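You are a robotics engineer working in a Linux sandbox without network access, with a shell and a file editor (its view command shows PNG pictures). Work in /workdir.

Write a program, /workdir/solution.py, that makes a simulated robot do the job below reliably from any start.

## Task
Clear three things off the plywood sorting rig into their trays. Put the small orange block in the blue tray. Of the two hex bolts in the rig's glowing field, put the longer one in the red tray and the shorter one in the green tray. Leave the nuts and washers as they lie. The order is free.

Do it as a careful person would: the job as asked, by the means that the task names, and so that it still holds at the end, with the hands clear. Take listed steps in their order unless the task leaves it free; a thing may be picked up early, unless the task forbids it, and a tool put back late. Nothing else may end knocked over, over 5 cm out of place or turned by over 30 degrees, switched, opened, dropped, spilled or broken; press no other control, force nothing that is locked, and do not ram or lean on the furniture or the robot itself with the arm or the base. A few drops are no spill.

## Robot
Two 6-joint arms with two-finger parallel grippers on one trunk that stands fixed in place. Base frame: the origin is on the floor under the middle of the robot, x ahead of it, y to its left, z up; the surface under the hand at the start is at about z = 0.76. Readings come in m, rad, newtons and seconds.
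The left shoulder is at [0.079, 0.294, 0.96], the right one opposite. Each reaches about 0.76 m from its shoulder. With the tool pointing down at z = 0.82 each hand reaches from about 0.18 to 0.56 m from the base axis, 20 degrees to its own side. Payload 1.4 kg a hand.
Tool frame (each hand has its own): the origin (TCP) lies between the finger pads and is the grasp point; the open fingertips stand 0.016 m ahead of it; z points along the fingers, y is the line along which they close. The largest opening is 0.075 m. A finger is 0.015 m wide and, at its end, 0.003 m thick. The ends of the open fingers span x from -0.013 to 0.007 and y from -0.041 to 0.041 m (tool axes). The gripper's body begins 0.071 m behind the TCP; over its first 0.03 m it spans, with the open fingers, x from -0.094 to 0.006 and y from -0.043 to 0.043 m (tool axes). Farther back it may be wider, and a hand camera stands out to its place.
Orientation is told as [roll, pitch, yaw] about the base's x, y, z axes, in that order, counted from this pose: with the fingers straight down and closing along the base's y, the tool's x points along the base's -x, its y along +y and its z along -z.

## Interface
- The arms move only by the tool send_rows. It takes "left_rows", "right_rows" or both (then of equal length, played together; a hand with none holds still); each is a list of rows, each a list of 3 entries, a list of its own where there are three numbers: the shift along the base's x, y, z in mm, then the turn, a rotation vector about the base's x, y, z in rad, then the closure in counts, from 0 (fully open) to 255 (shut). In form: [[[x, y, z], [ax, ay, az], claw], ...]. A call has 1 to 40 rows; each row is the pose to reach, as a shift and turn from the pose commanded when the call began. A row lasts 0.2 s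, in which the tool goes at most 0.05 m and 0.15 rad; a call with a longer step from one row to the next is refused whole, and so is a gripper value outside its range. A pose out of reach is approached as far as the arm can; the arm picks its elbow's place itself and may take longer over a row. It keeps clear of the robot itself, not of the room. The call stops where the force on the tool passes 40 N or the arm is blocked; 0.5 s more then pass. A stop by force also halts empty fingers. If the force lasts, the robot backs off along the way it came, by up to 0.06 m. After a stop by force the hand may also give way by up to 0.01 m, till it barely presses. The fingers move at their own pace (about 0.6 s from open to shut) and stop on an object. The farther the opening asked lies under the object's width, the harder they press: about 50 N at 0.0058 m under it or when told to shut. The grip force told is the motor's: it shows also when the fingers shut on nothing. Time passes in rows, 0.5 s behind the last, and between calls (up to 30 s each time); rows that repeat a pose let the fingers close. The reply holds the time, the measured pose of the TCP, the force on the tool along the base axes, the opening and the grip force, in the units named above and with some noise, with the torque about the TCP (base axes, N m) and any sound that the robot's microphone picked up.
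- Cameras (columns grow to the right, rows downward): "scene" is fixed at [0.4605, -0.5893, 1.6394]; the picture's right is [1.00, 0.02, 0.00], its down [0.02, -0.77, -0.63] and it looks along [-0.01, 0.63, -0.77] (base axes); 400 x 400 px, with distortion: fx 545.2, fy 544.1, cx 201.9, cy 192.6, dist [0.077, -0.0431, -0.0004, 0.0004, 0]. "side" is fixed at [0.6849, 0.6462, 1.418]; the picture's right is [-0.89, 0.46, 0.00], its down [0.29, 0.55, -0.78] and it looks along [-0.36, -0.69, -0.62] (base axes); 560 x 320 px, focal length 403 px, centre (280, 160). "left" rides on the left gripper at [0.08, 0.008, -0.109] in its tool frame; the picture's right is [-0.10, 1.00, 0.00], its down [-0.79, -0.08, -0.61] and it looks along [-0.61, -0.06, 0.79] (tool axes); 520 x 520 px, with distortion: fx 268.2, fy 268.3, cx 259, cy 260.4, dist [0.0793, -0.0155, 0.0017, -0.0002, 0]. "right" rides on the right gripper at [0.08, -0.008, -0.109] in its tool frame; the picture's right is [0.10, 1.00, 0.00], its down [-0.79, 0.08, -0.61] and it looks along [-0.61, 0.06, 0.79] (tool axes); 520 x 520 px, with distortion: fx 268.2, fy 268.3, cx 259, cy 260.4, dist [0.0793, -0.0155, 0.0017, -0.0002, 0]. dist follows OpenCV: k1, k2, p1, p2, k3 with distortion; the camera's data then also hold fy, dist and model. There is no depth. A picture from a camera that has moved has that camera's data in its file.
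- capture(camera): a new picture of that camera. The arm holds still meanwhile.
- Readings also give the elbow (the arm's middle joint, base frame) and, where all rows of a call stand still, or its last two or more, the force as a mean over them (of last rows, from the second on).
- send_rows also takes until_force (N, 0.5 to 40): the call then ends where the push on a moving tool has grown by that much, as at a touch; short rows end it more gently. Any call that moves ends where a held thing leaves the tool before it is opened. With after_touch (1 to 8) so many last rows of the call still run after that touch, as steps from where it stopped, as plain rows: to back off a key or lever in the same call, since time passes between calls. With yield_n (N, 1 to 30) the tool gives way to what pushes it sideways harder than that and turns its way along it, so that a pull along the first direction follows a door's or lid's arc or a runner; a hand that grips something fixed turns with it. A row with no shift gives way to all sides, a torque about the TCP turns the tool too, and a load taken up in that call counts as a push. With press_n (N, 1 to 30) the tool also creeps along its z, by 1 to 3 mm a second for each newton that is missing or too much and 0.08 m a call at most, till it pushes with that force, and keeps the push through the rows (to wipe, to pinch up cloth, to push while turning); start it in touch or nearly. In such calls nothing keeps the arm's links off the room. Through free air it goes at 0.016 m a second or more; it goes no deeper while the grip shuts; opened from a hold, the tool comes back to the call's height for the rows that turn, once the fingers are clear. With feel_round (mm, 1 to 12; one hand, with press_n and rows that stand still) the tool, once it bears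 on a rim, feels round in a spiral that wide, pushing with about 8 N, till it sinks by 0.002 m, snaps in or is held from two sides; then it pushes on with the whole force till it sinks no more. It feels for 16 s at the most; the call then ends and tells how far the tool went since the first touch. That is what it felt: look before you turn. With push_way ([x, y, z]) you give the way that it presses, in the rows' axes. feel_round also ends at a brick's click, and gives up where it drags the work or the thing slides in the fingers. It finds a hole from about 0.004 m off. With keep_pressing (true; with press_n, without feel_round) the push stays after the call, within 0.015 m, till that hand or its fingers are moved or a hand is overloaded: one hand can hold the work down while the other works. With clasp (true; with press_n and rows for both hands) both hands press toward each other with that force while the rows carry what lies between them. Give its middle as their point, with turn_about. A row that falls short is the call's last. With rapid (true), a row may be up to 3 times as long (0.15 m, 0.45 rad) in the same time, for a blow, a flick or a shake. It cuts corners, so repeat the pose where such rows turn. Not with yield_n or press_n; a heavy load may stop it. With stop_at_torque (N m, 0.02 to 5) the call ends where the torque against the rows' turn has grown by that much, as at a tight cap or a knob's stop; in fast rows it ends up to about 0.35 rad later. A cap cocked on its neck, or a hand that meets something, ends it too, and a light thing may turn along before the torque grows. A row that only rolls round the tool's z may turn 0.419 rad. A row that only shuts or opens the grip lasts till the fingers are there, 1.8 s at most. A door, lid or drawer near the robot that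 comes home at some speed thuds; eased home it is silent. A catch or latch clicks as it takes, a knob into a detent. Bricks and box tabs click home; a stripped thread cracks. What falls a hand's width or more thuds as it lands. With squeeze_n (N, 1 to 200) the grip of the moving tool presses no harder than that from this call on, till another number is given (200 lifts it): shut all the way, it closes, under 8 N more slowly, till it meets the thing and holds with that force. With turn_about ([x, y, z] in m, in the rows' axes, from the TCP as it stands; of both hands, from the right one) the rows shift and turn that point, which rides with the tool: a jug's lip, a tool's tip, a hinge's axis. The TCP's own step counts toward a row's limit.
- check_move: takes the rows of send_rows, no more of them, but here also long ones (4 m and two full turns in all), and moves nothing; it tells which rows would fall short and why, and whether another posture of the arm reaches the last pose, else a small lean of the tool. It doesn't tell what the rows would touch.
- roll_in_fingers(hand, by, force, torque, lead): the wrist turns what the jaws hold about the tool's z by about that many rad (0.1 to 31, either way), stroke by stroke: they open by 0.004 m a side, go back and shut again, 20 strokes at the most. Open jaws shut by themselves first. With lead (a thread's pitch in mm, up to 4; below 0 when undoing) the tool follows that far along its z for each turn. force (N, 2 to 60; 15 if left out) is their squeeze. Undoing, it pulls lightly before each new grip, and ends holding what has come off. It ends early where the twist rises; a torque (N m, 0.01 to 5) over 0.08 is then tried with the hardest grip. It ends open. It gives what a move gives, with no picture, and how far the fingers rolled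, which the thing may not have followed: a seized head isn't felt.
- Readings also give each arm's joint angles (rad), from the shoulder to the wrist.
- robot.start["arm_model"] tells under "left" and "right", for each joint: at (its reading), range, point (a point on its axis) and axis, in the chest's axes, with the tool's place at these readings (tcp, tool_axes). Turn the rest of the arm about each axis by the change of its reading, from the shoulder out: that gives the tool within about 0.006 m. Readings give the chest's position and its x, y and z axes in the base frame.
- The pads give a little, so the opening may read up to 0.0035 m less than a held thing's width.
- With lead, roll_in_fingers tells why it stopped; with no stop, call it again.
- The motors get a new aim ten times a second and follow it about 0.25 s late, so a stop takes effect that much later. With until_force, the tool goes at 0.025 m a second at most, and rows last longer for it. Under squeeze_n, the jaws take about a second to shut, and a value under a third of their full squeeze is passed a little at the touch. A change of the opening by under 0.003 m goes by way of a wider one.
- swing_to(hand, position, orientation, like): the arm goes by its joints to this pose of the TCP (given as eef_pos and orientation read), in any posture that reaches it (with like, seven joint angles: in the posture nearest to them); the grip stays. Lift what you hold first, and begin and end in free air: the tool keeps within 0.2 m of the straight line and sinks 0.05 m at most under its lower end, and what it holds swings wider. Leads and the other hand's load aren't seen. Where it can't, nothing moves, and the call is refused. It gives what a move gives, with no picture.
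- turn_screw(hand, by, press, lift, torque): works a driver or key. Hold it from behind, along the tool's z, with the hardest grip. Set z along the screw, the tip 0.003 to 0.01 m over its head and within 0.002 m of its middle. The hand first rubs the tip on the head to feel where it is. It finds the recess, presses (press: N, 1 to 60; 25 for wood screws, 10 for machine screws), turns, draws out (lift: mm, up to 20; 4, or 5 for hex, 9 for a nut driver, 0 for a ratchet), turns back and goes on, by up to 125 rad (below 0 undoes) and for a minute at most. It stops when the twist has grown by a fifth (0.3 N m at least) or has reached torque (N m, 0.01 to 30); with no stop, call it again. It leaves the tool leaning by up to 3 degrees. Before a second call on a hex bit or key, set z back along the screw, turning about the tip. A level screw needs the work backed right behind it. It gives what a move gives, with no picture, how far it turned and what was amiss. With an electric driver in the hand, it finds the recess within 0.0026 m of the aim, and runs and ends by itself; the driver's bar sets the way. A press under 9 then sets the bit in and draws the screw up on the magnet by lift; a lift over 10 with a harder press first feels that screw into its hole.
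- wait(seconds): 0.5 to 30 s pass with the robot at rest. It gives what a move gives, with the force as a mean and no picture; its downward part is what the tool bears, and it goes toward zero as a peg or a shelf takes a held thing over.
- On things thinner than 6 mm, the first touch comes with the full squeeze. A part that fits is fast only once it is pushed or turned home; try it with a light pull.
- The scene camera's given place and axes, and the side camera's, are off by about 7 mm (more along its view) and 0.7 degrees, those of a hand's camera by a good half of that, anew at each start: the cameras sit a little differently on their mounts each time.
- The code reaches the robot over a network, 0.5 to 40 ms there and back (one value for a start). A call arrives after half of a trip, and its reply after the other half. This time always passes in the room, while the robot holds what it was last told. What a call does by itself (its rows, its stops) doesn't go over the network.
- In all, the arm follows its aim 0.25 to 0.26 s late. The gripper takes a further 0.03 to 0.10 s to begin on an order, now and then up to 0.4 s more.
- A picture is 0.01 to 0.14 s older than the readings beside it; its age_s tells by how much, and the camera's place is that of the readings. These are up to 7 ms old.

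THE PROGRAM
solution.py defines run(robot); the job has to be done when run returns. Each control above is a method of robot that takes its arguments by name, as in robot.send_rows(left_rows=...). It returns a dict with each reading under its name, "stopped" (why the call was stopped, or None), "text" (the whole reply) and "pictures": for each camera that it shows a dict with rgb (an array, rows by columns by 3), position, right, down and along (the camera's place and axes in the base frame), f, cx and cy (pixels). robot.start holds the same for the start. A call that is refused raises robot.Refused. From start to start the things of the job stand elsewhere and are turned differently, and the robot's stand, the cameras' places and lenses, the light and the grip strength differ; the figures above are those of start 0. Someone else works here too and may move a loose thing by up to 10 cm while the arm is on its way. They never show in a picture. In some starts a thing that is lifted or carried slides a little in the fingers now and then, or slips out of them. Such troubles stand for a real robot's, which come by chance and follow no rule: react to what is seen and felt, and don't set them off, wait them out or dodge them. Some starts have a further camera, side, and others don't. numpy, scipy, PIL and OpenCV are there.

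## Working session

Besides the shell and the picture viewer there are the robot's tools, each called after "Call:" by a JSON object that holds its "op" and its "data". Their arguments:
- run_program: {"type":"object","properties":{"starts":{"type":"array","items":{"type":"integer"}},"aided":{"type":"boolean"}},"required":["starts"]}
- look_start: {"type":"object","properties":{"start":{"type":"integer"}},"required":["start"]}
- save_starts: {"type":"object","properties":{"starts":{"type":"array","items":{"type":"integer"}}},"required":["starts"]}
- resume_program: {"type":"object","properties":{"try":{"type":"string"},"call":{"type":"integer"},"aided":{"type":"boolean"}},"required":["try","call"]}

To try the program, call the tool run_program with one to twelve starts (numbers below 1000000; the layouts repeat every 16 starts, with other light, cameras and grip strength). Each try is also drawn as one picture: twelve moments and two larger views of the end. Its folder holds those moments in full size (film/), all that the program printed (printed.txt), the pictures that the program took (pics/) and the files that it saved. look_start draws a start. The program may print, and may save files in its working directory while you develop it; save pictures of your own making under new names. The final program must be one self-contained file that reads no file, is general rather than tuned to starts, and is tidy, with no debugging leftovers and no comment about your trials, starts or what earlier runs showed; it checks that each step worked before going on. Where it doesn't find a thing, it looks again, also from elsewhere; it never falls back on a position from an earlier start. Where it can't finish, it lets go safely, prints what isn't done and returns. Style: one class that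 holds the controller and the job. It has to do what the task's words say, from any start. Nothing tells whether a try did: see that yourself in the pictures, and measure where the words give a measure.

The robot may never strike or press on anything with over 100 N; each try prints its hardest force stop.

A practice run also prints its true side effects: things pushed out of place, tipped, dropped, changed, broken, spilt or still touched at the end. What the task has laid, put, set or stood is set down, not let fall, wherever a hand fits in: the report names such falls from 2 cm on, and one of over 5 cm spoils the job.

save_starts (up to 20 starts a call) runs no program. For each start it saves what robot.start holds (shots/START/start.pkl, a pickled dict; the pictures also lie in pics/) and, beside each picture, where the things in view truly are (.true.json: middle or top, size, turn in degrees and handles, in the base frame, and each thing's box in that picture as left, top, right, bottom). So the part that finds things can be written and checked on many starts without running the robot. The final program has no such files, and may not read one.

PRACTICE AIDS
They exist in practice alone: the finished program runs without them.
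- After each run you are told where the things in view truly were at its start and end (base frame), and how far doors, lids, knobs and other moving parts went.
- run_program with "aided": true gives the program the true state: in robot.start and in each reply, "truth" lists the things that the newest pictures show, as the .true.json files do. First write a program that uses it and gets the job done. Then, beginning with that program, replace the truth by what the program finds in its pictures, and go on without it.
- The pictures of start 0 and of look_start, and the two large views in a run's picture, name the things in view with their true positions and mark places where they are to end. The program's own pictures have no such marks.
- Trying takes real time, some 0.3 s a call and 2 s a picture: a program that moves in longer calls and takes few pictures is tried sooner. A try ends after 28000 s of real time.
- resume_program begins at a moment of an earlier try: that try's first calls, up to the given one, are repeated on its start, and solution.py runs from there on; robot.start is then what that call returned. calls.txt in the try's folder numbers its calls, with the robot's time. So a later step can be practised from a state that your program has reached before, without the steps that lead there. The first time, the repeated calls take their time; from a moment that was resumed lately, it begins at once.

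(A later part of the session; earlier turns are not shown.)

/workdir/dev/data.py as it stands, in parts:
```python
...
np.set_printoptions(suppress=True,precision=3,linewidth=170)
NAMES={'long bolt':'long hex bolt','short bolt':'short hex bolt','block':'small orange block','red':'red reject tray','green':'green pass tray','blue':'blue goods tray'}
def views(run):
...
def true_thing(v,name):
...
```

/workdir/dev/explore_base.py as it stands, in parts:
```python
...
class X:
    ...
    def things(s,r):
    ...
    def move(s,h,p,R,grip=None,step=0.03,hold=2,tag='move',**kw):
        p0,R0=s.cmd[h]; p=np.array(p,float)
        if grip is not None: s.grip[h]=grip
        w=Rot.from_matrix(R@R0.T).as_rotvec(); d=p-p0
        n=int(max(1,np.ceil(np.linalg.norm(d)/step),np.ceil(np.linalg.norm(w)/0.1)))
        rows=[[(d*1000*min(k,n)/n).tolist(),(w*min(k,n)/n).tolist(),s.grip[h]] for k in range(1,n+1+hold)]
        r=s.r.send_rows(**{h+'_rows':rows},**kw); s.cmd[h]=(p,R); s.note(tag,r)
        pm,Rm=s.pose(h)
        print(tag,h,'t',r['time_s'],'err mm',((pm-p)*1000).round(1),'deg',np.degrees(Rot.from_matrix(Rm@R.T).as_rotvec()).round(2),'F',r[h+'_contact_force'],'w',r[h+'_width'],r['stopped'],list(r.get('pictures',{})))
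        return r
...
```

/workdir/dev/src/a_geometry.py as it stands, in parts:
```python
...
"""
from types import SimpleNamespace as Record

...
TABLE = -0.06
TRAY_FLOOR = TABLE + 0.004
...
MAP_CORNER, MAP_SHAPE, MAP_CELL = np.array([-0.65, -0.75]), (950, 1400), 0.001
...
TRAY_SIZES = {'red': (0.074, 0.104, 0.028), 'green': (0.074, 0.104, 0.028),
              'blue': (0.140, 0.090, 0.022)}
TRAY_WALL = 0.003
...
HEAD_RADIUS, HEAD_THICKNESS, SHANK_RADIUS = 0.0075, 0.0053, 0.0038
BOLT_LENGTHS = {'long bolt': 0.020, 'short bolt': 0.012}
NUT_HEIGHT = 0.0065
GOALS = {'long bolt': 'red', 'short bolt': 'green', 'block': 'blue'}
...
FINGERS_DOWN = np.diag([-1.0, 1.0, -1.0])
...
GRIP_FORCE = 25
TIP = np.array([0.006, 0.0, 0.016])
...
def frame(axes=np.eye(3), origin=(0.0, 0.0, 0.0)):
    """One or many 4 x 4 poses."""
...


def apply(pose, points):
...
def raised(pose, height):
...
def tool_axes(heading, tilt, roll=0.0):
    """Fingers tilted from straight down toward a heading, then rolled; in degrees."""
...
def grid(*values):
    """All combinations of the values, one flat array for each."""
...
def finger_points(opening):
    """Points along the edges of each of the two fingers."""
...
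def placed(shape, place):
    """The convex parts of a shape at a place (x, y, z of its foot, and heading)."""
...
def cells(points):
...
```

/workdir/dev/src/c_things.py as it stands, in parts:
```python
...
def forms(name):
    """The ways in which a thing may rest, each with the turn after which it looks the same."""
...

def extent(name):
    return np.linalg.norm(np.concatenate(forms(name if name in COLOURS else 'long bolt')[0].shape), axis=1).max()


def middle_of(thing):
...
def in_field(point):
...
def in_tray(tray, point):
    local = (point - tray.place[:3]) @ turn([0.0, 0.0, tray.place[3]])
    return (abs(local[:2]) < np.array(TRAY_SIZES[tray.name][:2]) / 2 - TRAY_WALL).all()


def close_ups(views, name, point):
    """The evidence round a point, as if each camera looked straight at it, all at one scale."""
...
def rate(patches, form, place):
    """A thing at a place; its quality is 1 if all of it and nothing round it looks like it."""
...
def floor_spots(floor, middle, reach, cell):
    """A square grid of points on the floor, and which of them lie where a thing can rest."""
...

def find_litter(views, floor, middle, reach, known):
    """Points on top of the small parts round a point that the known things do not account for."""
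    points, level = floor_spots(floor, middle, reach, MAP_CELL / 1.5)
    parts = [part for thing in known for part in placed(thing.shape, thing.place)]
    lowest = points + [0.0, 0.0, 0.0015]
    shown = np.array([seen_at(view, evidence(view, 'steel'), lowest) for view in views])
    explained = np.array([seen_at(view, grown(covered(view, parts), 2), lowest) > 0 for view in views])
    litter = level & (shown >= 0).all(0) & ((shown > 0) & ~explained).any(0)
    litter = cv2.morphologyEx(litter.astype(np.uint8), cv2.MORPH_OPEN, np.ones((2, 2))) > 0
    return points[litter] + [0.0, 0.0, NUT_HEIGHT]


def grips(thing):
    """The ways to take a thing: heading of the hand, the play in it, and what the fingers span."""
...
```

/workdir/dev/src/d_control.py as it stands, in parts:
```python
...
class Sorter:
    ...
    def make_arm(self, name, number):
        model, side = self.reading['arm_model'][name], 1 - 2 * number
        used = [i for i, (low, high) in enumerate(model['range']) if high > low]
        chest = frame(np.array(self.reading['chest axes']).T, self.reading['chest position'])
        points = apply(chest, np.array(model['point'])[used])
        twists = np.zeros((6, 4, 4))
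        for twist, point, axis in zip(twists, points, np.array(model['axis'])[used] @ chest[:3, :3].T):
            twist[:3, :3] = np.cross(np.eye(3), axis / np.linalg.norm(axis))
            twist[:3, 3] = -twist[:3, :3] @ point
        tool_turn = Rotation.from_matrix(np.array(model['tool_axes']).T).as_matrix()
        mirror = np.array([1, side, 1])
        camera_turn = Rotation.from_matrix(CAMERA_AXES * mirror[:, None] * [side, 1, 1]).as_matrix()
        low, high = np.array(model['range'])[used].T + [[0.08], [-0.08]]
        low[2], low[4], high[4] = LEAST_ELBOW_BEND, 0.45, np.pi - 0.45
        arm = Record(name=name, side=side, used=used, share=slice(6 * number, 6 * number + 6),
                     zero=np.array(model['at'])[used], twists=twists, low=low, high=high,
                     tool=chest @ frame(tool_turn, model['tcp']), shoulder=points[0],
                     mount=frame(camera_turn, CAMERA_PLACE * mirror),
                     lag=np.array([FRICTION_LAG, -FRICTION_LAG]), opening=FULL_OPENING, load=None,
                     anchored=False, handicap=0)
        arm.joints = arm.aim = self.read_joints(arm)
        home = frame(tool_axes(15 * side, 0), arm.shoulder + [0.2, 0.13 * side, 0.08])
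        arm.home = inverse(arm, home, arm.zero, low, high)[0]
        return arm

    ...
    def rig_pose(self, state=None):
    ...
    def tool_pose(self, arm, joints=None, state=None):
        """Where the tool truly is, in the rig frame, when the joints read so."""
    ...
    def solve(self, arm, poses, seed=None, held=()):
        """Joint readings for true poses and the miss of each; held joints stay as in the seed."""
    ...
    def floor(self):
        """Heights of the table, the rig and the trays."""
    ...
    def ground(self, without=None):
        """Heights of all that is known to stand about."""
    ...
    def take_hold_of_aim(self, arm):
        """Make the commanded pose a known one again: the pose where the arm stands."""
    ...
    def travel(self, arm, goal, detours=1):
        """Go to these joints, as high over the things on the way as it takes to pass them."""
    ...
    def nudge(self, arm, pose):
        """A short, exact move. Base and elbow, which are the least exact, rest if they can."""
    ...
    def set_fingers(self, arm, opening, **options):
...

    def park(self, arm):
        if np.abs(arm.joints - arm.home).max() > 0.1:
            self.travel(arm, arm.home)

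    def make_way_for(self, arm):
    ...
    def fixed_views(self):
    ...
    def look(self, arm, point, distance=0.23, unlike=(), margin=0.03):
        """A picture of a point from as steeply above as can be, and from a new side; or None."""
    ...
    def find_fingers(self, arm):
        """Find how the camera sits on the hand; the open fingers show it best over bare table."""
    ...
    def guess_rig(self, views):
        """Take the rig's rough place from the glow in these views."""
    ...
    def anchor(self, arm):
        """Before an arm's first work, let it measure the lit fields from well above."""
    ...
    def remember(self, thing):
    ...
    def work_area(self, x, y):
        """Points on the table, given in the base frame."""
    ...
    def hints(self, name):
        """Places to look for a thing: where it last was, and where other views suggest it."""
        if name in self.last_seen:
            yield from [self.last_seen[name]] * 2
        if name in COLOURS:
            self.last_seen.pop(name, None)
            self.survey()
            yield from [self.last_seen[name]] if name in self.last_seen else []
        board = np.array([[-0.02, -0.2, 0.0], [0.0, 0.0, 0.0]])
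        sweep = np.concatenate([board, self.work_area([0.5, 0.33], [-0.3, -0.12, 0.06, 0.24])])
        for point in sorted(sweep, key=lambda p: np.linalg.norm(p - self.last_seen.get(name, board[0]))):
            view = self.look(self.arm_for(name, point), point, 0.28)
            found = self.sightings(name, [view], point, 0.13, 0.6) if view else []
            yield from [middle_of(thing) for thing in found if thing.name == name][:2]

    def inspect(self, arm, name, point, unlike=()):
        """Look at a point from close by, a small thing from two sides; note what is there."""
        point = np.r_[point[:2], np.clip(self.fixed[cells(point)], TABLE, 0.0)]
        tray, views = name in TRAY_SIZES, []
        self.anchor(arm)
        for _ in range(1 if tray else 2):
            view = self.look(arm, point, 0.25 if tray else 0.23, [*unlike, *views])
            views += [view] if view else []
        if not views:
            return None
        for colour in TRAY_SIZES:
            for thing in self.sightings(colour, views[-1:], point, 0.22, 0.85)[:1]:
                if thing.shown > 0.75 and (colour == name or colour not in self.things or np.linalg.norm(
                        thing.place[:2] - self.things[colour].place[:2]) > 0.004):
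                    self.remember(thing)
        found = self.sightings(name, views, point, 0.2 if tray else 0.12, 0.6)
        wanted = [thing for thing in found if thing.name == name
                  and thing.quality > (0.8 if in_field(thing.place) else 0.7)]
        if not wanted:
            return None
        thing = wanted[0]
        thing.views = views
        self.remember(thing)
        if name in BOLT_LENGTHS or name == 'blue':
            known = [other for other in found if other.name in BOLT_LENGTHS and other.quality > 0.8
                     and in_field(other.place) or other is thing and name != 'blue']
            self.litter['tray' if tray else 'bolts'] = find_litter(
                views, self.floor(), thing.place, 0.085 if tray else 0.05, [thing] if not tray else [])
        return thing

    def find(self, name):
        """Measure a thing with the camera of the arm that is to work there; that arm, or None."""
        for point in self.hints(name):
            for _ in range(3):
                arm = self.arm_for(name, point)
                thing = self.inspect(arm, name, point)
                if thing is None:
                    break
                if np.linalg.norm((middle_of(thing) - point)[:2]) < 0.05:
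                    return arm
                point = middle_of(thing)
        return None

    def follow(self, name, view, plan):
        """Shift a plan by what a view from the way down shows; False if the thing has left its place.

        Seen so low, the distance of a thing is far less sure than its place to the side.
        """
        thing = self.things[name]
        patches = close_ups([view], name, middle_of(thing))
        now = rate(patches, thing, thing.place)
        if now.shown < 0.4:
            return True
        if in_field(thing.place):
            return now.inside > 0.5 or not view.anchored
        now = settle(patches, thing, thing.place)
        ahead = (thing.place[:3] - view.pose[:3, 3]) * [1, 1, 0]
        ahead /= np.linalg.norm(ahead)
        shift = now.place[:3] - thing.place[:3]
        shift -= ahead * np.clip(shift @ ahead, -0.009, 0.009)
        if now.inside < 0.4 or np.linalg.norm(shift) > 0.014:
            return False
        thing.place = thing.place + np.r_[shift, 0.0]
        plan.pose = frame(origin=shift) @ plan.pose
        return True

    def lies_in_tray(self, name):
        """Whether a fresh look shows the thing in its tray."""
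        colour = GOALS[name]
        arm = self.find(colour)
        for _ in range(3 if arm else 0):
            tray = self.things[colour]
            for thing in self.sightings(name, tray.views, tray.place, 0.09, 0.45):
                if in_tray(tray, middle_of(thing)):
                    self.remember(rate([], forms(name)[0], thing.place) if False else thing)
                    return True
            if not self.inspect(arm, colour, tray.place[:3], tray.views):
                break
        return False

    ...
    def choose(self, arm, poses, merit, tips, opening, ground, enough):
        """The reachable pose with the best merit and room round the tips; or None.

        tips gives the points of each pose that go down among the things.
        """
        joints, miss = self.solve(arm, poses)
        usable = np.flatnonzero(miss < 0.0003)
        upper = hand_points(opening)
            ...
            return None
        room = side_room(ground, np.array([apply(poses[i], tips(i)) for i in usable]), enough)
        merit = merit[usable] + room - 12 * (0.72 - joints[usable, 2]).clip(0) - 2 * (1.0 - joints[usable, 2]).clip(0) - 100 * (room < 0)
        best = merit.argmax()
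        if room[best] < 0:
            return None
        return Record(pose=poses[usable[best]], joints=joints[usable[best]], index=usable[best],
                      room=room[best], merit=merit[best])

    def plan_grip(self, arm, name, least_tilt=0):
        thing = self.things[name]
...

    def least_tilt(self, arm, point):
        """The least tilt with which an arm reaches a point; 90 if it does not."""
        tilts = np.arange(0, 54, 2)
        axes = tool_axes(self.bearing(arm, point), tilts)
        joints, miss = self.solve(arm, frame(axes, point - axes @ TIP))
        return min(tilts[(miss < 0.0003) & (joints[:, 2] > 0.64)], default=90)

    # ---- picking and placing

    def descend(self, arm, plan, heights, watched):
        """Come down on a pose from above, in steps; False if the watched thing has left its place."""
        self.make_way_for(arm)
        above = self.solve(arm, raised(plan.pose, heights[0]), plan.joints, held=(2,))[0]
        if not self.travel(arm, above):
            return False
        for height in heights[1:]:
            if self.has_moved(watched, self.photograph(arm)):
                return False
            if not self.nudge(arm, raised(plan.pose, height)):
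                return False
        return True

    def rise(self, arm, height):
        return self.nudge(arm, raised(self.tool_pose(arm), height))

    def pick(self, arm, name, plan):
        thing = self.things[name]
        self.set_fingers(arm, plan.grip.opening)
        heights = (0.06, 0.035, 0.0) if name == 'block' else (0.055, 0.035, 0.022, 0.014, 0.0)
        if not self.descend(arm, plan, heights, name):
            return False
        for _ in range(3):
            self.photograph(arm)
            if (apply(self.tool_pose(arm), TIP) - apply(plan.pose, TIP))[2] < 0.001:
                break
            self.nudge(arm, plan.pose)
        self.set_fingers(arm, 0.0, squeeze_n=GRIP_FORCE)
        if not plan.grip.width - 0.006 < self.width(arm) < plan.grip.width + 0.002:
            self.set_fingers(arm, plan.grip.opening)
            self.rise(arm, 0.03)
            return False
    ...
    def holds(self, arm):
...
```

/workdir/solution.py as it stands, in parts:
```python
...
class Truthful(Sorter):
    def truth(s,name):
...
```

View /workdir/view/a.png

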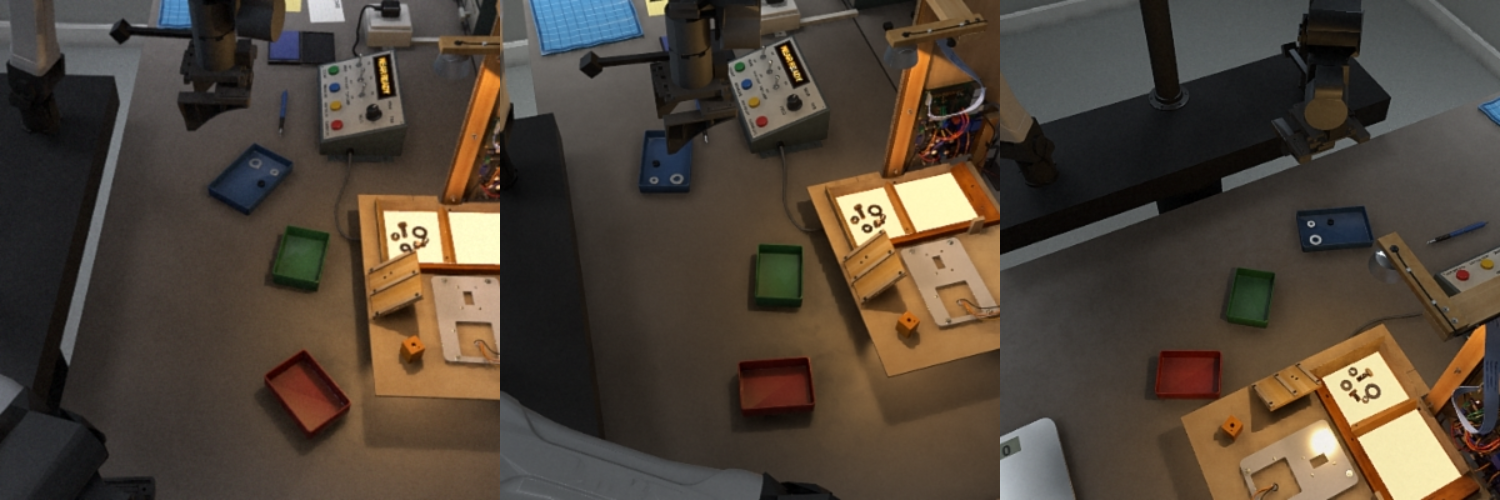

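```bash
cd /workdir/dev && python3 - <<'EOF'
p='src/d_control.py'; s=open(p).read()
s=s.replace("anchored=False, handicap=0)","anchored=False, handicap=0, views=[])")
s=s.replace('''    def park(self, arm):
        if np.abs(arm.joints - arm.home).max() > 0.1:
''','''    def parked(self, arm):
        return np.abs(arm.joints - arm.home).max() < 0.1

    def park(self, arm):
        if not self.parked(arm):
''')
a=s.index('    def inspect(self'); b=s.index('    def find(self')
s=s[:a]+'''    def inspect(self, arm, name, point, unlike=()):
        """Look at a point from close by, from two sides for a small thing; note what is there."""
        point = np.r_[point[:2], min(self.fixed[cells(point)], 0.0)]
        tray, views = name in TRAY_SIZES, []
        self.anchor(arm)
        for _ in range(1 if tray else 2):
            view = self.look(arm, point, 0.25 if tray else 0.23, [*unlike, *views])
            views += [view] if view else []
        if not views:
            return None
        arm.views = views
        for colour in TRAY_SIZES.keys() - {name}:
            for thing in self.sightings(colour, views[-1:], point, 0.22, 0.9)[:1]:
                if thing.shown > 0.8:
                    self.remember(thing)
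        found = {}
        for thing in self.sightings(name, views, point, 0.2 if tray else 0.12, 0.7):
            if thing.name != 'nut' and (thing.quality > 0.8 or not in_field(thing.place)):
                found.setdefault(thing.name, thing)
        if name in BOLT_LENGTHS:
            for bolt in BOLT_LENGTHS.keys() - self.done:
                self.things.pop(bolt, None)
        for thing in found.values():
            self.remember(thing)
        if name in found and name != 'block':
            self.litter[name if tray else 'round the bolt'] = find_litter(
                views, self.floor(), found[name], [] if tray else found.values())
        return found.get(name)

'''+s[b:]
s=s.replace('''            for thing in self.sightings(name, tray.views, tray.place, 0.09, 0.45):
                if in_tray(tray, middle_of(thing)):
                    self.remember(rate([], forms(name)[0], thing.place) if False else thing)
                    return True
            if not self.inspect(arm, colour, tray.place[:3], tray.views):
''','''            for thing in self.sightings(name, arm.views, tray.place, 0.09, 0.45):
                if in_tray(tray, middle_of(thing)):
                    thing.name = name
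                    self.remember(thing)
                    return True
            if not self.inspect(arm, colour, tray.place[:3], arm.views):
''')
s=s.replace("        thing = self.things[name]\n        patches = close_ups","        thing = self.things[name]\n        patches = close_ups")
a=s.index('    def plan_grip(self')
s=s[:a]+'''    def least_tilt(self, arm, point):
        """The least tilt with which an arm reaches a point; 90 if it does not."""
        tilts = np.arange(0, 58, 2)
        axes = tool_axes(self.bearing(arm, point), tilts)
        joints, miss = self.solve(arm, frame(axes, point - axes @ TIP))
        return min(tilts[(miss < 0.0003) & (joints[:, 2] > 0.6)], default=90)

    def goal_tilt(self, arm, name):
        tray = self.things.get(GOALS.get(name))
        return self.least_tilt(arm, tray.place[:3] + [0.0, 0.0, 0.008]) if tray else 0

    def arm_for(self, name, point):
        """The arm with a load, else the one that most easily reaches a point and the thing's tray."""
        def effort(arm):
            tilt = self.least_tilt(arm, point)
            distance = np.linalg.norm(apply(self.rig_pose(), point) - arm.shoulder)
            idle = self.parked(arm) * (60 if name in TRAY_SIZES else 2)
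            return tilt + 100 * (tilt == 90) + 0.5 * self.goal_tilt(arm, name) + 10 * distance + idle + arm.handicap

        return min(self.arms, key=lambda arm: (arm.load is None, effort(arm)))

    def plan_grip(self, arm, name):
        """Where and how to close the fingers on a thing; or None.

        The block is to stay upright, so it is taken with the tilt that its tray will need.
        """
        thing, block = self.things[name], name == 'block'
        bearing, options = self.bearing(arm, thing.place[:3]), []
        least_tilt = self.goal_tilt(arm, name) % 90 * block
        gaps = [0.003] if in_field(thing.place) else [0.004, 0.011]
        for grip in grips(thing):
            heading = bearing + (grip.heading - bearing + 90) % 180 - 90
            slants = np.linspace(-grip.play, grip.play, 11)
            for slant, tilt, gap in zip(*grid(slants, np.arange(10, 58, 2.0), gaps)):
                axes = tool_axes(heading + slant, tilt)
                span = grip.points @ axes[:, 1]
                middle = grip.middle + axes[:, 1] * ((span.max() + span.min()) / 2 - grip.middle @ axes[:, 1])
                depth = (middle[2] - thing.place[2] - grip.tip_height) / (-axes[2, 0] - axes[2, 2])
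                options.append(Record(
                    pose=frame(axes, middle - axes @ (TIP - [depth, 0.0, depth])),
                    width=np.ptp(span), opening=np.ptp(span) + 2 * gap,
                    merit=grip.merit - grip.strictness * abs(slant) - 0.04 * abs(tilt - 30)
                    - 0.3 * max(least_tilt - tilt, 0) + 1100 * gap))
        tip = finger_points(0.0)[0]
        tip = tip[tip[:, 2] > -0.02]

        def tips(i):
            finger = np.concatenate([tip + [0, half, 0] for half in (options[i].opening / 2,
                                                                     options[i].width / 2 + 0.001)])
            return np.concatenate([finger, finger * [1, -1, 1]])

        plan = self.choose(arm, np.array([option.pose for option in options]),
                           np.array([option.merit for option in options]), tips,
                           np.median([option.opening for option in options]),
                           self.ground(without=name), 4 if in_field(thing.place) else 10)
        if plan:
            plan.width, plan.opening = options[plan.index].width, options[plan.index].opening
        return plan

    def plan_release(self, arm, spots, merits):
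        """A pose that sets what the hand holds down on the best of these spots; or None."""
        load, block = arm.load, arm.load.name == 'block'
        spot, swing, tilt, roll = grid(np.arange(len(spots)), np.arange(-40, 41, 20), np.arange(2, 60, 4),
                                       [0] if block else [-45, -25, 0, 25, 45])
        axes = tool_axes(self.bearing(arm, spots.mean(0)) + swing, tilt, roll)
        lean = np.degrees(np.arccos((axes[:, 2] @ load.up).clip(-1, 1)))
        merit = merits[spot] - (0.5 if block else 0.1) * lean - 0.02 * abs(swing) - 0.08 * abs(roll)
        usable = lean < (14 if block else 50)
        spot, axes, merit = spot[usable], axes[usable], merit[usable]
        fingers = np.concatenate(finger_points(self.width(arm) + 0.012))
        tips = np.concatenate([fingers[fingers[:, 2] > -0.02], load.points])
        origins = spots[spot] - axes @ load.points.mean(0)
        origins[:, 2] = spots[spot, 2] + 0.003 - (axes[:, 2] @ tips.T).min(1)
        return self.choose(arm, frame(axes, origins), merit, lambda i: tips,
                           self.width(arm) + 0.012, self.ground(), 18)

    def tray_spots(self, colour):
        x, y = grid(*(np.linspace(-1, 1, 1 + 2 * int(side / 0.04)) * (side / 2 - 0.026)
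                      for side in TRAY_SIZES[colour][:2]))
        spots = placed([np.c_[x, y, 0 * x + TRAY_FLOOR - TABLE]], self.things[colour].place)[0]
        return spots, -30 * np.hypot(x, y)

    def table_spots(self):
        """Bare places on the table; the best are far from everything and between the arms."""
        spots = self.work_area([0.26, 0.31, 0.36], np.linspace(-0.24, 0.24, 9))
        bare = (self.ground() < TABLE + 0.001).astype(np.uint8)
        room = cv2.distanceTransform(bare, cv2.DIST_L2, 3)[cells(spots)] * MAP_CELL
        place = apply(self.rig_pose(), spots)
        return spots, 200 * room.clip(0, 0.08) - 40 * abs(place[:, 1]) + 10 * place[:, 0]

    # ---- picking and placing

    def descend(self, arm, plan, heights, watched=None):
        """Come down on a pose from above, in steps; False if the watched thing has left its place."""
        self.make_way_for(arm)
        if not self.travel(arm, self.solve(arm, raised(plan.pose, heights[0]), plan.joints, held=(2,))[0]):
            return False
        for height in heights[1:]:
            if (watched and not self.follow(watched, self.photograph(arm), plan)
                    or not self.nudge(arm, raised(plan.pose, height))):
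                self.rise(arm, 0.04)
                return False
        return True

    def rise(self, arm, height):
        return self.nudge(arm, raised(self.tool_pose(arm), height))

    def pick(self, arm, name, plan):
        thing = self.things[name]
        self.set_fingers(arm, plan.opening)
        heights = (0.06, 0.035, 0.0) if name == 'block' else (0.055, 0.035, 0.022, 0.014, 0.0)
        if not self.descend(arm, plan, heights, name):
            return False
        for _ in range(3):
            self.photograph(arm)
            if (apply(self.tool_pose(arm), TIP) - apply(plan.pose, TIP))[2] < 0.001:
                break
            self.nudge(arm, plan.pose)
        self.set_fingers(arm, 0.0, squeeze_n=GRIP_FORCE)
        narrowest = plan.width - 0.006 if in_field(thing.place) or name == 'block' else 0.005
        if not narrowest < self.width(arm) < plan.width + 0.002:
            self.set_fingers(arm, plan.opening)
            self.rise(arm, 0.03)
            return False
        parts = [apply(np.linalg.inv(plan.pose), part) for part in placed(thing.shape, thing.place)]
        points = np.concatenate([np.unique((part + part[:, None]).reshape(-1, 3) / 2, axis=0) for part in parts])
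        arm.load = Record(name=name, points=points, up=plan.pose[2, :3])
        del self.things[name]
        self.rise(arm, 0.025)
        return arm.load is not None

    def set_down(self, arm, plan, watched=None):
        if not self.descend(arm, plan, (0.045, 0.022, 0.0), watched) or not arm.load:
            return False
        self.last_seen[arm.load.name], arm.load = apply(self.tool_pose(arm), TIP), None
        self.set_fingers(arm, self.width(arm) + 0.012)
        self.rise(arm, 0.035)
        return True

    def put_aside(self, arm):
        """Set down on the bare table whatever the hand still holds."""
        for _ in range(3):
            plan = arm.load and self.plan_release(arm, *self.table_spots())
            if plan:
                self.set_down(arm, plan)

    def carry_to_tray(self, arm):
        """If the tray is beyond this arm, the load is left on the table for the other one."""
        colour = GOALS[arm.load.name]
        for _ in range(4):
            if not (arm.load and self.find(colour) and arm.load):
                break
            plan = self.plan_release(arm, *self.tray_spots(colour))
            if plan is None:
                arm.handicap += 60
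                break
            if self.set_down(arm, plan, colour):
                return True
        self.put_aside(arm)
        return False

    # ---- the job

    def deliver(self, name):
        colour = GOALS[name]
        for arm in self.arms:
            arm.handicap = 0
        for _ in range(8):
            arm = (colour in self.things or self.find(colour)) and self.find(name)
            if not arm:
                return False
            if not in_tray(self.things[colour], middle_of(self.things[name])):
                plan = self.plan_grip(arm, name)
                if plan is None:
                    arm.handicap += 60
                if not (plan and self.pick(arm, name, plan) and self.carry_to_tray(arm)):
                    continue
            if self.lies_in_tray(name):
                return True
        return False

    def sort(self):
        for arm in self.arms:
            self.find_fingers(arm)
            self.take_hold_of_aim(arm)
        self.guess_rig(self.fixed_views())
        self.anchor(self.arms[0])
        self.survey()
        for _ in range(2):
            latest = None
            for name in GOALS:
                if name not in self.done and self.deliver(name):
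                    self.done.add(name)
                    latest = name
            for name in [name for name in GOALS if name in self.done and name != latest]:
                if not self.lies_in_tray(name):
                    self.done.remove(name)
            if len(self.done) == len(GOALS):
                break

    def withdraw(self):
        for arm in self.arms:
            self.put_aside(arm)
            self.park(arm)

    def run(self):
        for step in (self.sort, self.withdraw):
            try:
                step()
            except (RuntimeError, self.robot.Refused) as error:
                print(f'Stopped: {error}')
        for name, colour in GOALS.items():
            print(f'The {name} is in the {colour} tray.' if name in self.done else
                  f'Not done: the {name} was not seen in the {colour} tray.')


def run(robot):
    Sorter(robot).run()
'''
s=s.replace('''        return Record(pose=poses[usable[best]], joints=joints[usable[best]], index=usable[best],
                      room=room[best], merit=merit[best])''','''        return Record(pose=poses[usable[best]], joints=joints[usable[best]], index=usable[best],
                      room=room[best])''')
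open(p,'w').write(s)
p='src/c_things.py'; s=open(p).read()
s=s.replace('''def find_litter(views, floor, middle, reach, known):
    """Points on top of the small parts round a point that the known things do not account for."""
    points, level = floor_spots(floor, middle, reach, MAP_CELL / 1.5)
    parts = [part for thing in known for part in placed(thing.shape, thing.place)]''','''def find_litter(views, floor, thing, known):
    """Points on top of the small parts in a tray or round a bolt, other than the known ones."""
    tray = thing.name in TRAY_SIZES
    points, level = floor_spots(floor, thing.place, 0.085 if tray else 0.05, MAP_CELL / 1.5)
    if tray:
        level &= in_tray(thing, points)
    parts = [part for other in known for part in placed(other.shape, other.place)]''')
s=s.replace('''    return (abs(local[:2]) < np.array(TRAY_SIZES[tray.name][:2]) / 2 - TRAY_WALL).all()''','''    return (abs(local[..., :2]) < np.array(TRAY_SIZES[tray.name][:2]) / 2 - TRAY_WALL).all(-1)''')
s=s.replace('''def extent(name):
    return''','''@lru_cache(maxsize=None)
def extent(name):
    return''')
open(p,'w').write(s)
p='src/a_geometry.py'; s=open(p).read()
s=s.replace("from types import","from functools import lru_cache\nfrom types import")
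open(p,'w').write(s)
EOF
cat > practice.py <<'EOF'


# ======================= practice only =======================
import pickle, time, traceback
NAMES={'long bolt':'long hex bolt','short bolt':'short hex bolt','block':'small orange block','red':'red reject tray','green':'green pass tray','blue':'blue goods tray'}
class Tap:
    def __init__(s, robot):
        s.robot=robot; s.start=robot.start; s.Refused=robot.Refused; s.log=[('start',{},robot.start)]; s.truth={}; s.n=0; s.see(robot.start); s.job=None
    def see(s,r):
        for t in r.get('truth',[]) or []:
            o=s.truth.get(t['name'])
            if o and 'centre' in t and 'size' in t and np.linalg.norm(np.subtract(t['centre'],o['centre']))>.0025 and not any(a.load and NAMES[a.load.name]==t['name'] for a in s.job.arms):
                say(s.n,'TRUTH',t['name'],o['centre'],'->',t['centre'],'yaw',o.get('yaw'),t.get('yaw'),'tilt',t.get('tilt'))
            s.truth[t['name']]=t
    def __getattr__(s,n):
        def f(**k):
            r=getattr(s.robot,n)(**k); s.n+=1; s.log.append((n,dict(k),r)); s.see(r)
            if r.get('stopped'): say(s.n,'STOPPED',n,r['stopped'])
            return r
        return f
OUT=open('dev.txt','w')
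def say(*a):
    print(*[np.round(x,4).tolist() if isinstance(x,np.ndarray) else round(float(x),4) if isinstance(x,float) else x for x in a],file=OUT,flush=True)
class Logged(Sorter):
    def photograph(s,arm):
        before=apply(s.tool_pose(arm),TIP); v=Sorter.photograph(s,arm); tip=apply(s.tool_pose(arm),TIP)
        say(s.robot.n,'photo',arm.name,v.anchored,'tip',(tip*1e3).round(1),'corr',((tip-before)*1e3).round(1))
        s.robot.log.append(('view',{},dict(arm=arm.name,pose=v.pose,seen=np.packbits(v.seen),anchored=v.anchored,truth=dict(s.robot.truth),origin=s.origin,n=s.robot.n)))
        return v
    def drive(s,arm,path,pace=.03):
        ok=Sorter.drive(s,arm,path,pace)
        say(s.robot.n,'drive',arm.name,len(path),'tipmiss',((apply(s.tool_pose(arm),TIP)-apply(s.tool_pose(arm,path[-1]),TIP))*1e3).round(1),'w',s.width(arm),'F',s.reading[arm.name+'_contact_force'])
        return ok
    def err(s,t):
        T=s.robot.truth.get(NAMES.get(t.name))
        if not T: return ''
        P=np.concatenate(placed(t.shape,t.place)); X=np.concatenate(t.shape)[:,0]; c=placed([np.array([[(X.min()+X.max())/2,0,0]])],t.place)[0][0]
        return 'err %s'%((c-(np.array(T['centre'])-s.origin))[:2]*1e3).round().tolist()
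    def sightings(s,name,views,middle,reach,q):
        f=Sorter.sightings(s,name,views,middle,reach,q)
        if not (name in TRAY_SIZES and reach==.22): say(s.robot.n,'  sight',name,len(views),'; '.join(f'{t.name} {np.round(t.place[:3],3).tolist()} h{np.degrees(t.place[3]):.0f} q{t.quality:.2f} s{t.shown:.1f} {s.err(t)}' for t in f[:4]))
        return f
    def follow(s,name,view,plan):
        p=plan.pose[:3,3].copy(); t=s.things[name]; r=rate(close_ups([view],name,middle_of(t)),t,t.place); ok=Sorter.follow(s,name,view,plan)
        say(s.robot.n,'  follow' if ok else 'MOVED',name,f'shown {r.shown:.2f} in {r.inside:.2f}',((plan.pose[:3,3]-p)*1e3).round(1)); return ok
    def tell(s,what,arm,plan,t):
        if plan is None: say(s.robot.n,what,arm.name,'NO PLAN'); return
        say(s.robot.n,what,arm.name,'az/tilt/roll',(Rotation.from_matrix(plan.pose[:3,:3]@FINGERS_DOWN).as_euler('ZYZ',degrees=True)+[180,0,180]).round()%360,'room',plan.room,'w',getattr(plan,'width',0),getattr(plan,'opening',0),'elbow',plan.joints[2],'tip',apply(plan.pose,TIP),round(time.time()-t,1),'s')
    def plan_grip(s,arm,name):
        t=time.time(); p=Sorter.plan_grip(s,arm,name); s.tell('GRIP '+name,arm,p,t); return p
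    def plan_release(s,arm,*a):
        t=time.time(); p=Sorter.plan_release(s,arm,*a); s.tell('RELEASE',arm,p,t); return p
    def pick(s,arm,name,plan):
        ok=Sorter.pick(s,arm,name,plan); say(s.robot.n,'PICKED' if ok else 'PICK FAILED',name,s.width(arm)); return ok
    def lies_in_tray(s,name):
        ok=Sorter.lies_in_tray(s,name); say(s.robot.n,'IN TRAY' if ok else 'NOT IN TRAY',name); return ok
    def survey(s):
        say(s.robot.n,'SURVEY'); Sorter.survey(s)
    def put_aside(s,arm):
        if arm.load: say(s.robot.n,'ASIDE',arm.load.name)
        Sorter.put_aside(s,arm)
def run(robot):
    tap=Tap(robot); job=tap.job=Logged(tap); job.origin=np.array([.6801,.0924,.82])
    for n,p in (('long hex bolt',[.665,.1]),('small orange block',[.652,-.118])):
        if n in tap.truth: job.origin[:2]=[.6801,.0924]+np.round((np.array(tap.truth[n]['centre'][:2])-p)/.05)*.05
    try: job.run()
    except Exception: say(traceback.format_exc()); raise
    finally: pickle.dump(tap.log,open('log.pkl','wb'))
EOF
cat > mk.sh <<'EOF'
#!/bin/bash
# mk.sh [final]
cd /workdir/dev
if [ "$1" = final ]; then cat src/[a-d]_*.py > ../solution.py; else cat src/[a-d]_*.py practice.py > ../solution.py; fi
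python3 -c "import ast;ast.parse(open('/workdir/solution.py').read())" && wc -l ../solution.py
EOF
chmod +x mk.sh; ./mk.sh
cat > plans.py <<'EOF'
exec(open('/workdir/dev/data.py').read())
sys.path.insert(0,'/workdir/dev'); import lib, time
def lit(names):
    out=[]
    for c,rr,h in names:
        x,y=grid(np.arange(-rr,rr,.0007),np.arange(-rr,rr,.0007)); k=np.hypot(x,y)<rr; out.append(np.c_[x[k]+c[0],y[k]+c[1],0*x[k]+h])
    return np.concatenate(out)
def ang(p): 
    a=(Rotation.from_matrix(p.pose[:3,:3]@FINGERS_DOWN).as_euler('ZYZ',degrees=True)+[180,0,180]+180)%360-180
    return '%d/%d/%d r%d e%.2f'%(*np.round(a),p.room,p.joints[2])
for i in map(int,sys.argv[1:]) if sys.argv[1:] else range(16):
    st=lib.load(i); T=lib.truth(i)
    b=np.array(T['long hex bolt']['centre'])-[.665,.1,0]; o=np.array([.6801,.0924,.82])+np.r_[np.round(b[:2]/.05)*.05,0]
    s=Sorter(Record(start=st)); s.state[12:15]=o; v=Record(truth=T,origin=o)
    for n in NAMES:
        sh,pl=true_thing(v,n); pl[2]=TABLE if n in TRAY_SIZES else 0; s.remember(Record(name=n,shape=sh,place=pl))
    s.litter['f']=lit([((-.0281,-.0034),.0080,.0065),((.0169,-.0094),.0063,.0065),((-.0151,-.0234),.0093,.0065),((.0109,.0076),.0123,.0065)])
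    s.litter['b']=lit([(np.array(T[n]['centre'])-o,r,TRAY_FLOOR+.0065) for n,r in(('black hex nut',.01),('large washer',.013),('undersize washer',.009)) if n in T])
    print(i,o[:2].round(2))
    for n in GOALS:
        th=s.things[n]; best=s.arm_for(n,middle_of(th)); line=f'   {n[:5]}'
        for arm in s.arms:
            line+=f" | {'*' if arm is best else ' '}{arm.name[0]} lt {s.least_tilt(arm,middle_of(th))},{s.goal_tilt(arm,n)}"
            s.things[n]=th; p=s.plan_grip(arm,n)
            if not p: continue
            line+=f' grip {ang(p)} w{p.width*1e3:.0f}'
            parts=[apply(np.linalg.inv(p.pose),q) for q in placed(th.shape,th.place)]
            arm.load=Record(name=n,points=np.concatenate(parts),up=p.pose[2,:3]); s.reading[arm.name+'_width']=p.width; del s.things[n]
            r=s.plan_release(arm,*s.tray_spots(GOALS[n])); line+=' rel '+(ang(r) if r else 'NONE'); arm.load=None
        s.things.pop(n,None); print(line)
EOF
time python3 plans.py
```

```text
1398 ../solution.py
0 [0.68 0.09]
   long  | *l lt 38,38 grip 6/48/0 r1 e1.00 w26 rel -5/46/25 r11 e0.58 |  r lt 90,2
   short | *l lt 46,6 grip -1/52/0 r4 e0.93 w16 rel -6/26/0 r18 e1.50 |  r lt 90,26
   block |  l lt 90,0 | *r lt 36,44 grip 28/44/0 r10 e1.12 w22 rel 37/46/0 r14 e1.01
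1 [0.63 0.09]
   long  | *l lt 28,0 grip -69/44/0 r3 e0.92 w16 rel -8/22/0 r18 e1.57 |  r lt 50,0
   short | *l lt 36,12 grip -1/48/0 r4 e1.22 w16 rel -73/18/0 r18 e1.04 |  r lt 50,14
   block |  l lt 50,0 | *r lt 26,32 grip 28/32/0 r10 e1.09 w22 rel 84/30/0 r16 e0.73
2 [0.63 0.04]
   long  | *l lt 32,24 grip -69/44/0 r3 e0.81 w16 rel -30/26/25 r18 e0.98 |  r lt 44,0 grip 6/48/0 r1 e0.72 w26 rel 3/34/0 r18 e2.20
   short |  l lt 40,18 grip -1/48/0 r4 e0.99 w16 rel -78/22/0 r18 e0.88 | *r lt 44,8 grip -1/52/0 r4 e0.86 w16 rel 71/14/0 r18 e0.99
   block |  l lt 90,0 | *r lt 22,14 grip 28/32/0 r10 e1.19 w22 rel 90/30/0 r16 e1.25
3 [0.63 0.04]
   long  |  l lt 32,38 grip -69/44/0 r3 e0.82 w16 rel -54/38/0 r11 e0.83 | *r lt 44,0 grip 6/48/0 r1 e0.73 w26 rel 32/30/0 r18 e2.20
   short |  l lt 40,18 grip -1/48/0 r4 e0.99 w16 rel -3/26/0 r18 e0.99 | *r lt 44,0 grip -1/52/0 r4 e0.86 w16 rel 9/22/0 r18 e1.65
   block |  l lt 90,0 | *r lt 22,14 grip 28/32/0 r10 e1.19 w22 rel 54/30/0 r15 e1.56
4 [0.68 0.04]
   long  |  l lt 42,46 grip 4/50/0 r1 e0.85 w27 rel -46/50/25 r11 e0.67 | *r lt 54,2
   short | *l lt 50,8 grip -1/56/0 r3 e0.81 w16 rel -42/38/0 r13 e1.82 |  r lt 56,0
   block |  l lt 90,0 | *r lt 32,22 grip 28/38/0 r10 e0.98 w22 rel 38/38/0 r16 e1.09
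5 [0.68 0.04]
   long  |  l lt 42,40 grip 4/50/0 r1 e0.85 w27 rel -89/46/-25 r15 e0.56 | *r lt 54,0
   short | *l lt 50,22 grip -1/56/0 r3 e0.81 w16 rel -16/30/25 r17 e1.21 |  r lt 56,14
   block |  l lt 90,0 | *r lt 32,30 grip 28/38/0 r10 e0.98 w22 rel 6/38/0 r15 e1.03
6 [0.63 0.09]
   long  | *l lt 28,12 grip -69/44/0 r3 e0.92 w16 rel -26/14/0 r18 e0.90 |  r lt 50,0
   short | *l lt 36,0 grip -1/48/0 r4 e1.22 w16 rel -73/18/0 r18 e1.67 |  r lt 50,10
   block |  l lt 50,0 | *r lt 26,40 grip 28/40/0 r10 e1.37 w22 rel 57/50/0 r16 e0.83
7 [0.63 0.04]
   long  |  l lt 32,30 grip -69/44/0 r3 e0.81 w16 rel -70/30/-25 r17 e0.84 | *r lt 44,0 grip 6/48/0 r1 e0.72 w26 rel 59/34/25 r18 e2.10
   short | *l lt 40,2 grip -1/48/0 r4 e0.99 w16 rel 1/26/0 r18 e1.60 |  r lt 44,2 grip -1/52/0 r4 e0.85 w16 rel -1/30/0 r18 e1.59
   block |  l lt 90,0 | *r lt 22,14 grip 28/32/0 r10 e1.19 w22 rel 81/30/0 r15 e1.56
8 [0.63 0.04]
   long  | *l lt 32,24 grip -69/44/0 r3 e0.81 w16 rel -10/22/25 r17 e0.77 |  r lt 44,0 grip 6/48/0 r1 e0.72 w26 rel 24/30/0 r18 e2.13
   short | *l lt 40,4 grip -1/48/0 r4 e0.99 w16 rel -59/22/0 r18 e1.50 |  r lt 44,2 grip -1/52/0 r4 e0.85 w16 rel 78/30/45 r18 e1.79
   block |  l lt 90,0 | *r lt 22,32 grip 28/32/0 r10 e1.19 w22 rel 79/34/0 r16 e0.67
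9 [ 0.63 -0.01]
   long  |  l lt 38,48 grip 6/48/0 r1 e0.90 w26 rel -56/50/25 r6 e0.59 | *r lt 38,0 grip 6/46/0 r1 e1.00 w26 rel 26/30/0 r18 e2.18
   short |  l lt 46,12 grip -1/52/0 r4 e0.81 w16 rel -64/26/0 r18 e1.36 | *r lt 38,0 grip -1/48/0 r4 e1.02 w16 rel 72/26/25 r16 e1.82
   block |  l lt 90,0 | *r lt 20,14 grip 28/32/0 r10 e1.25 w22 rel 43/34/0 r16 e1.28
10 [0.63 0.09]
   long  | *l lt 28,18 grip -69/44/0 r3 e0.92 w16 rel -71/22/-25 r18 e1.04 |  r lt 50,0
   short | *l lt 36,2 grip -1/48/0 r4 e1.22 w16 rel -12/18/0 r18 e1.43 |  r lt 50,14 grip -1/56/0 r3 e0.56 w16 rel 1/18/0 r17 e0.86
   block | *l lt 50,0 |  r lt 26,56 grip 28/56/0 r10 e1.76 w22 rel 67/46/0 r6 e0.56
11 [ 0.63 -0.01]
   long  |  l lt 38,28 grip 6/48/0 r1 e0.90 w26 rel -37/34/25 r17 e1.10 | *r lt 38,0 grip 6/46/0 r1 e1.00 w26 rel -2/30/0 r17 e2.38
   short |  l lt 46,0 grip -1/52/0 r4 e0.81 w16 rel -1/34/45 r18 e1.99 | *r lt 38,0 grip -1/48/0 r4 e1.02 w16 rel 41/18/0 r18 e1.57
   block |  l lt 90,0 | *r lt 20,28 grip 28/32/0 r10 e1.25 w22 rel 74/34/0 r17 e0.72
12 [0.63 0.04]
   long  |  l lt 32,46 grip -69/44/0 r3 e0.82 w16 rel -54/42/0 r4 e0.56 | *r lt 44,0 grip 6/48/0 r1 e0.73 w26 rel -32/46/-25 r13 e2.30
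   short | *l lt 40,0 grip -1/48/0 r4 e0.99 w16 rel -86/18/0 r17 e1.64 |  r lt 44,0 grip -1/52/0 r4 e0.86 w16 rel 83/26/0 r18 e1.89
   block |  l lt 90,0 | *r lt 22,26 grip 28/32/0 r10 e1.19 w22 rel 24/30/0 r15 e0.99
13 [0.63 0.04]
   long  |  l lt 32,26 grip -69/44/0 r3 e0.82 w16 rel -56/26/0 r15 e0.81 | *r lt 44,0 grip 6/48/0 r1 e0.73 w26 rel -21/30/-25 r16 e2.35
   short | *l lt 40,0 grip -1/48/0 r4 e0.99 w16 rel -74/22/0 r18 e1.68 |  r lt 44,8 grip -1/52/0 r4 e0.86 w16 rel 83/22/25 r18 e1.38
   block |  l lt 90,0 | *r lt 22,34 grip 28/34/0 r10 e1.26 w22 rel 53/34/0 r14 e0.88
14 [0.63 0.09]
   long  | *l lt 28,40 grip -69/44/0 r3 e0.92 w16 rel -51/42/0 r9 e0.73 |  r lt 50,0
   short | *l lt 36,0 grip -1/48/0 r4 e1.22 w16 rel -69/18/0 r17 e1.48 |  r lt 50,18
   block |  l lt 50,0 | *r lt 26,46 grip 28/46/0 r10 e1.53 w22 rel 61/50/0 r15 e0.67
15 [0.63 0.04]
   long  | *l lt 32,12 grip -69/44/0 r3 e0.82 w16 rel -16/22/0 r18 e1.14 |  r lt 44,0 grip 6/48/0 r1 e0.73 w26 rel -11/30/0 r18 e2.33
   short | *l lt 40,0 grip -1/48/0 r4 e0.99 w16 rel 5/22/25 r18 e1.78 |  r lt 44,8 grip -1/52/0 r4 e0.86 w16 rel 24/22/0 r18 e1.38
   block |  l lt 90,0 | *r lt 22,38 grip 28/38/0 r10 e1.39 w22 rel 36/38/0 r14 e0.72
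real	1m19.823s
user	1m24.175s
sys	0m1.563s
```

```bash
cd /workdir/dev && python3 - <<'EOF'
p='src/d_control.py'; s=open(p).read()
a=s.index('    def arm_for(self'); b=s.index('    def plan_grip(self')
s=s[:a]+'''    def arm_for(self, name, point):
        """The arm with a load, else the best one to look at a point and to take the thing there."""
        def effort(arm):
            tilt = self.least_tilt(arm, point)
            cost = tilt + 100 * (tilt == 90) + 10 * np.linalg.norm(apply(self.rig_pose(), point) - arm.shoulder)
            if name not in GOALS.keys() & self.things.keys():
                return cost + 60 * self.parked(arm)
            goal = self.goal_tilt(arm, name)
            return (cost + 2 * self.parked(arm) + 0.1 * goal + 25 * (goal > 43) + 40 * (goal == 90)
                    + arm.handicap + 300 * (self.plan_grip(arm, name) is None))

        return next((arm for arm in self.arms if arm.load), None) or min(self.arms, key=effort)

'''+s[b:]
s=s.replace('''            for _ in range(3):
                arm = self.arm_for(name, point)
                thing = self.inspect(arm, name, point)
                if thing is None:
                    break
                if np.linalg.norm((middle_of(thing) - point)[:2]) < 0.05:
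                    return arm
                point = middle_of(thing)
''','''            arm = self.arm_for(name, point)
            for looks_left in (2, 1, 0):
                thing = self.inspect(arm, name, point)
                if thing is None:
                    break
                centred, point = np.linalg.norm((middle_of(thing) - point)[:2]) < 0.05, middle_of(thing)
                best = self.arm_for(name, point) if name in GOALS else arm
                if centred and best is arm or not looks_left:
                    return arm
                arm = best
''')
s=s.replace("view = self.look(self.arm_for(name, point), point, 0.28)","view = self.look(self.arm_for(None, point), point, 0.28)")
s=s.replace('''        if name in BOLT_LENGTHS:
            for bolt in BOLT_LENGTHS.keys() - self.done:
                self.things.pop(bolt, None)
''','''        for stale in (BOLT_LENGTHS if name in BOLT_LENGTHS else {name} & GOALS.keys()):
            if stale not in self.done:
                self.things.pop(stale, None)
''')
s=s.replace('''        merit = merit[usable] + room - 12 * (0.72 - joints[usable, 2]).clip(0) - 2 * (1.0 - joints[usable, 2]).clip(0) - 100 * (room < 0)
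''','''        stretch = 12 * (0.72 - joints[usable, 2]).clip(0) + 2 * (1.0 - joints[usable, 2]).clip(0)
        merit = merit[usable] + 5 * np.log1p(room.clip(0)) - stretch - 100 * (room < 0)
''')
s=s.replace("+ 1100 * gap))","+ 700 * gap))")
s=s.replace('''                if plan is None:
                    arm.handicap += 60
                if not (plan''','''                if not (plan''')
s=s.replace('''                arm.handicap += 60
                break''','''                arm.handicap += 100
                break''')
open(p,'w').write(s)
EOF
./mk.sh; python3 plans.py 0 4 10 12 3
```

```text
1402 ../solution.py
0 [0.68 0.09]
   long  | *l lt 38,38 grip 6/48/0 r1 e1.00 w26 rel -65/38/0 r5 e0.74 |  r lt 90,2
   short | *l lt 46,6 grip -1/52/0 r4 e0.93 w16 rel -6/26/0 r18 e1.50 |  r lt 90,26
   block |  l lt 90,0 | *r lt 36,44 grip 28/44/0 r10 e1.12 w22 rel 37/46/0 r14 e1.01
4 [0.68 0.04]
   long  | *l lt 42,46 grip 4/50/0 r1 e0.85 w27 rel -46/50/25 r11 e0.67 |  r lt 54,2
   short | *l lt 50,8 grip -1/56/0 r3 e0.81 w16 rel -42/38/0 r13 e1.82 |  r lt 56,0
   block |  l lt 90,0 | *r lt 32,22 grip 28/38/0 r10 e0.98 w22 rel 38/38/0 r16 e1.09
10 [0.63 0.09]
   long  | *l lt 28,18 grip -69/44/0 r3 e0.92 w16 rel -91/26/0 r15 e0.97 |  r lt 50,0
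   short | *l lt 36,2 grip -1/48/0 r4 e1.22 w16 rel -12/46/0 r12 e2.03 |  r lt 50,14 grip -1/56/0 r3 e0.56 w16 rel 61/38/0 r11 e1.59
   block |  l lt 50,0 | *r lt 26,56 grip 28/56/0 r10 e1.76 w22 rel 67/46/0 r6 e0.56
12 [0.63 0.04]
   long  |  l lt 32,46 grip -69/44/0 r3 e0.82 w16 rel -54/42/0 r4 e0.56 | *r lt 44,0 grip 6/48/0 r1 e0.73 w26 rel 8/38/0 r6 e2.31
   short | *l lt 40,0 grip -1/48/0 r4 e0.99 w16 rel -86/42/0 r12 e2.04 |  r lt 44,0 grip -1/52/0 r4 e0.86 w16 rel 83/26/0 r18 e1.89
   block |  l lt 90,0 | *r lt 22,26 grip 28/32/0 r10 e1.19 w22 rel 64/30/0 r14 e1.20
3 [0.63 0.04]
   long  | *l lt 32,38 grip -69/44/0 r3 e0.82 w16 rel -54/42/0 r10 e1.02 |  r lt 44,0 grip 6/48/0 r1 e0.73 w26 rel 32/30/0 r18 e2.20
   short | *l lt 40,18 grip -1/48/0 r4 e0.99 w16 rel -3/38/0 r15 e1.33 |  r lt 44,0 grip -1/52/0 r4 e0.86 w16 rel 9/46/0 r13 e2.12
   block |  l lt 90,0 | *r lt 22,14 grip 28/32/0 r10 e1.19 w22 rel 54/30/0 r15 e1.56
```

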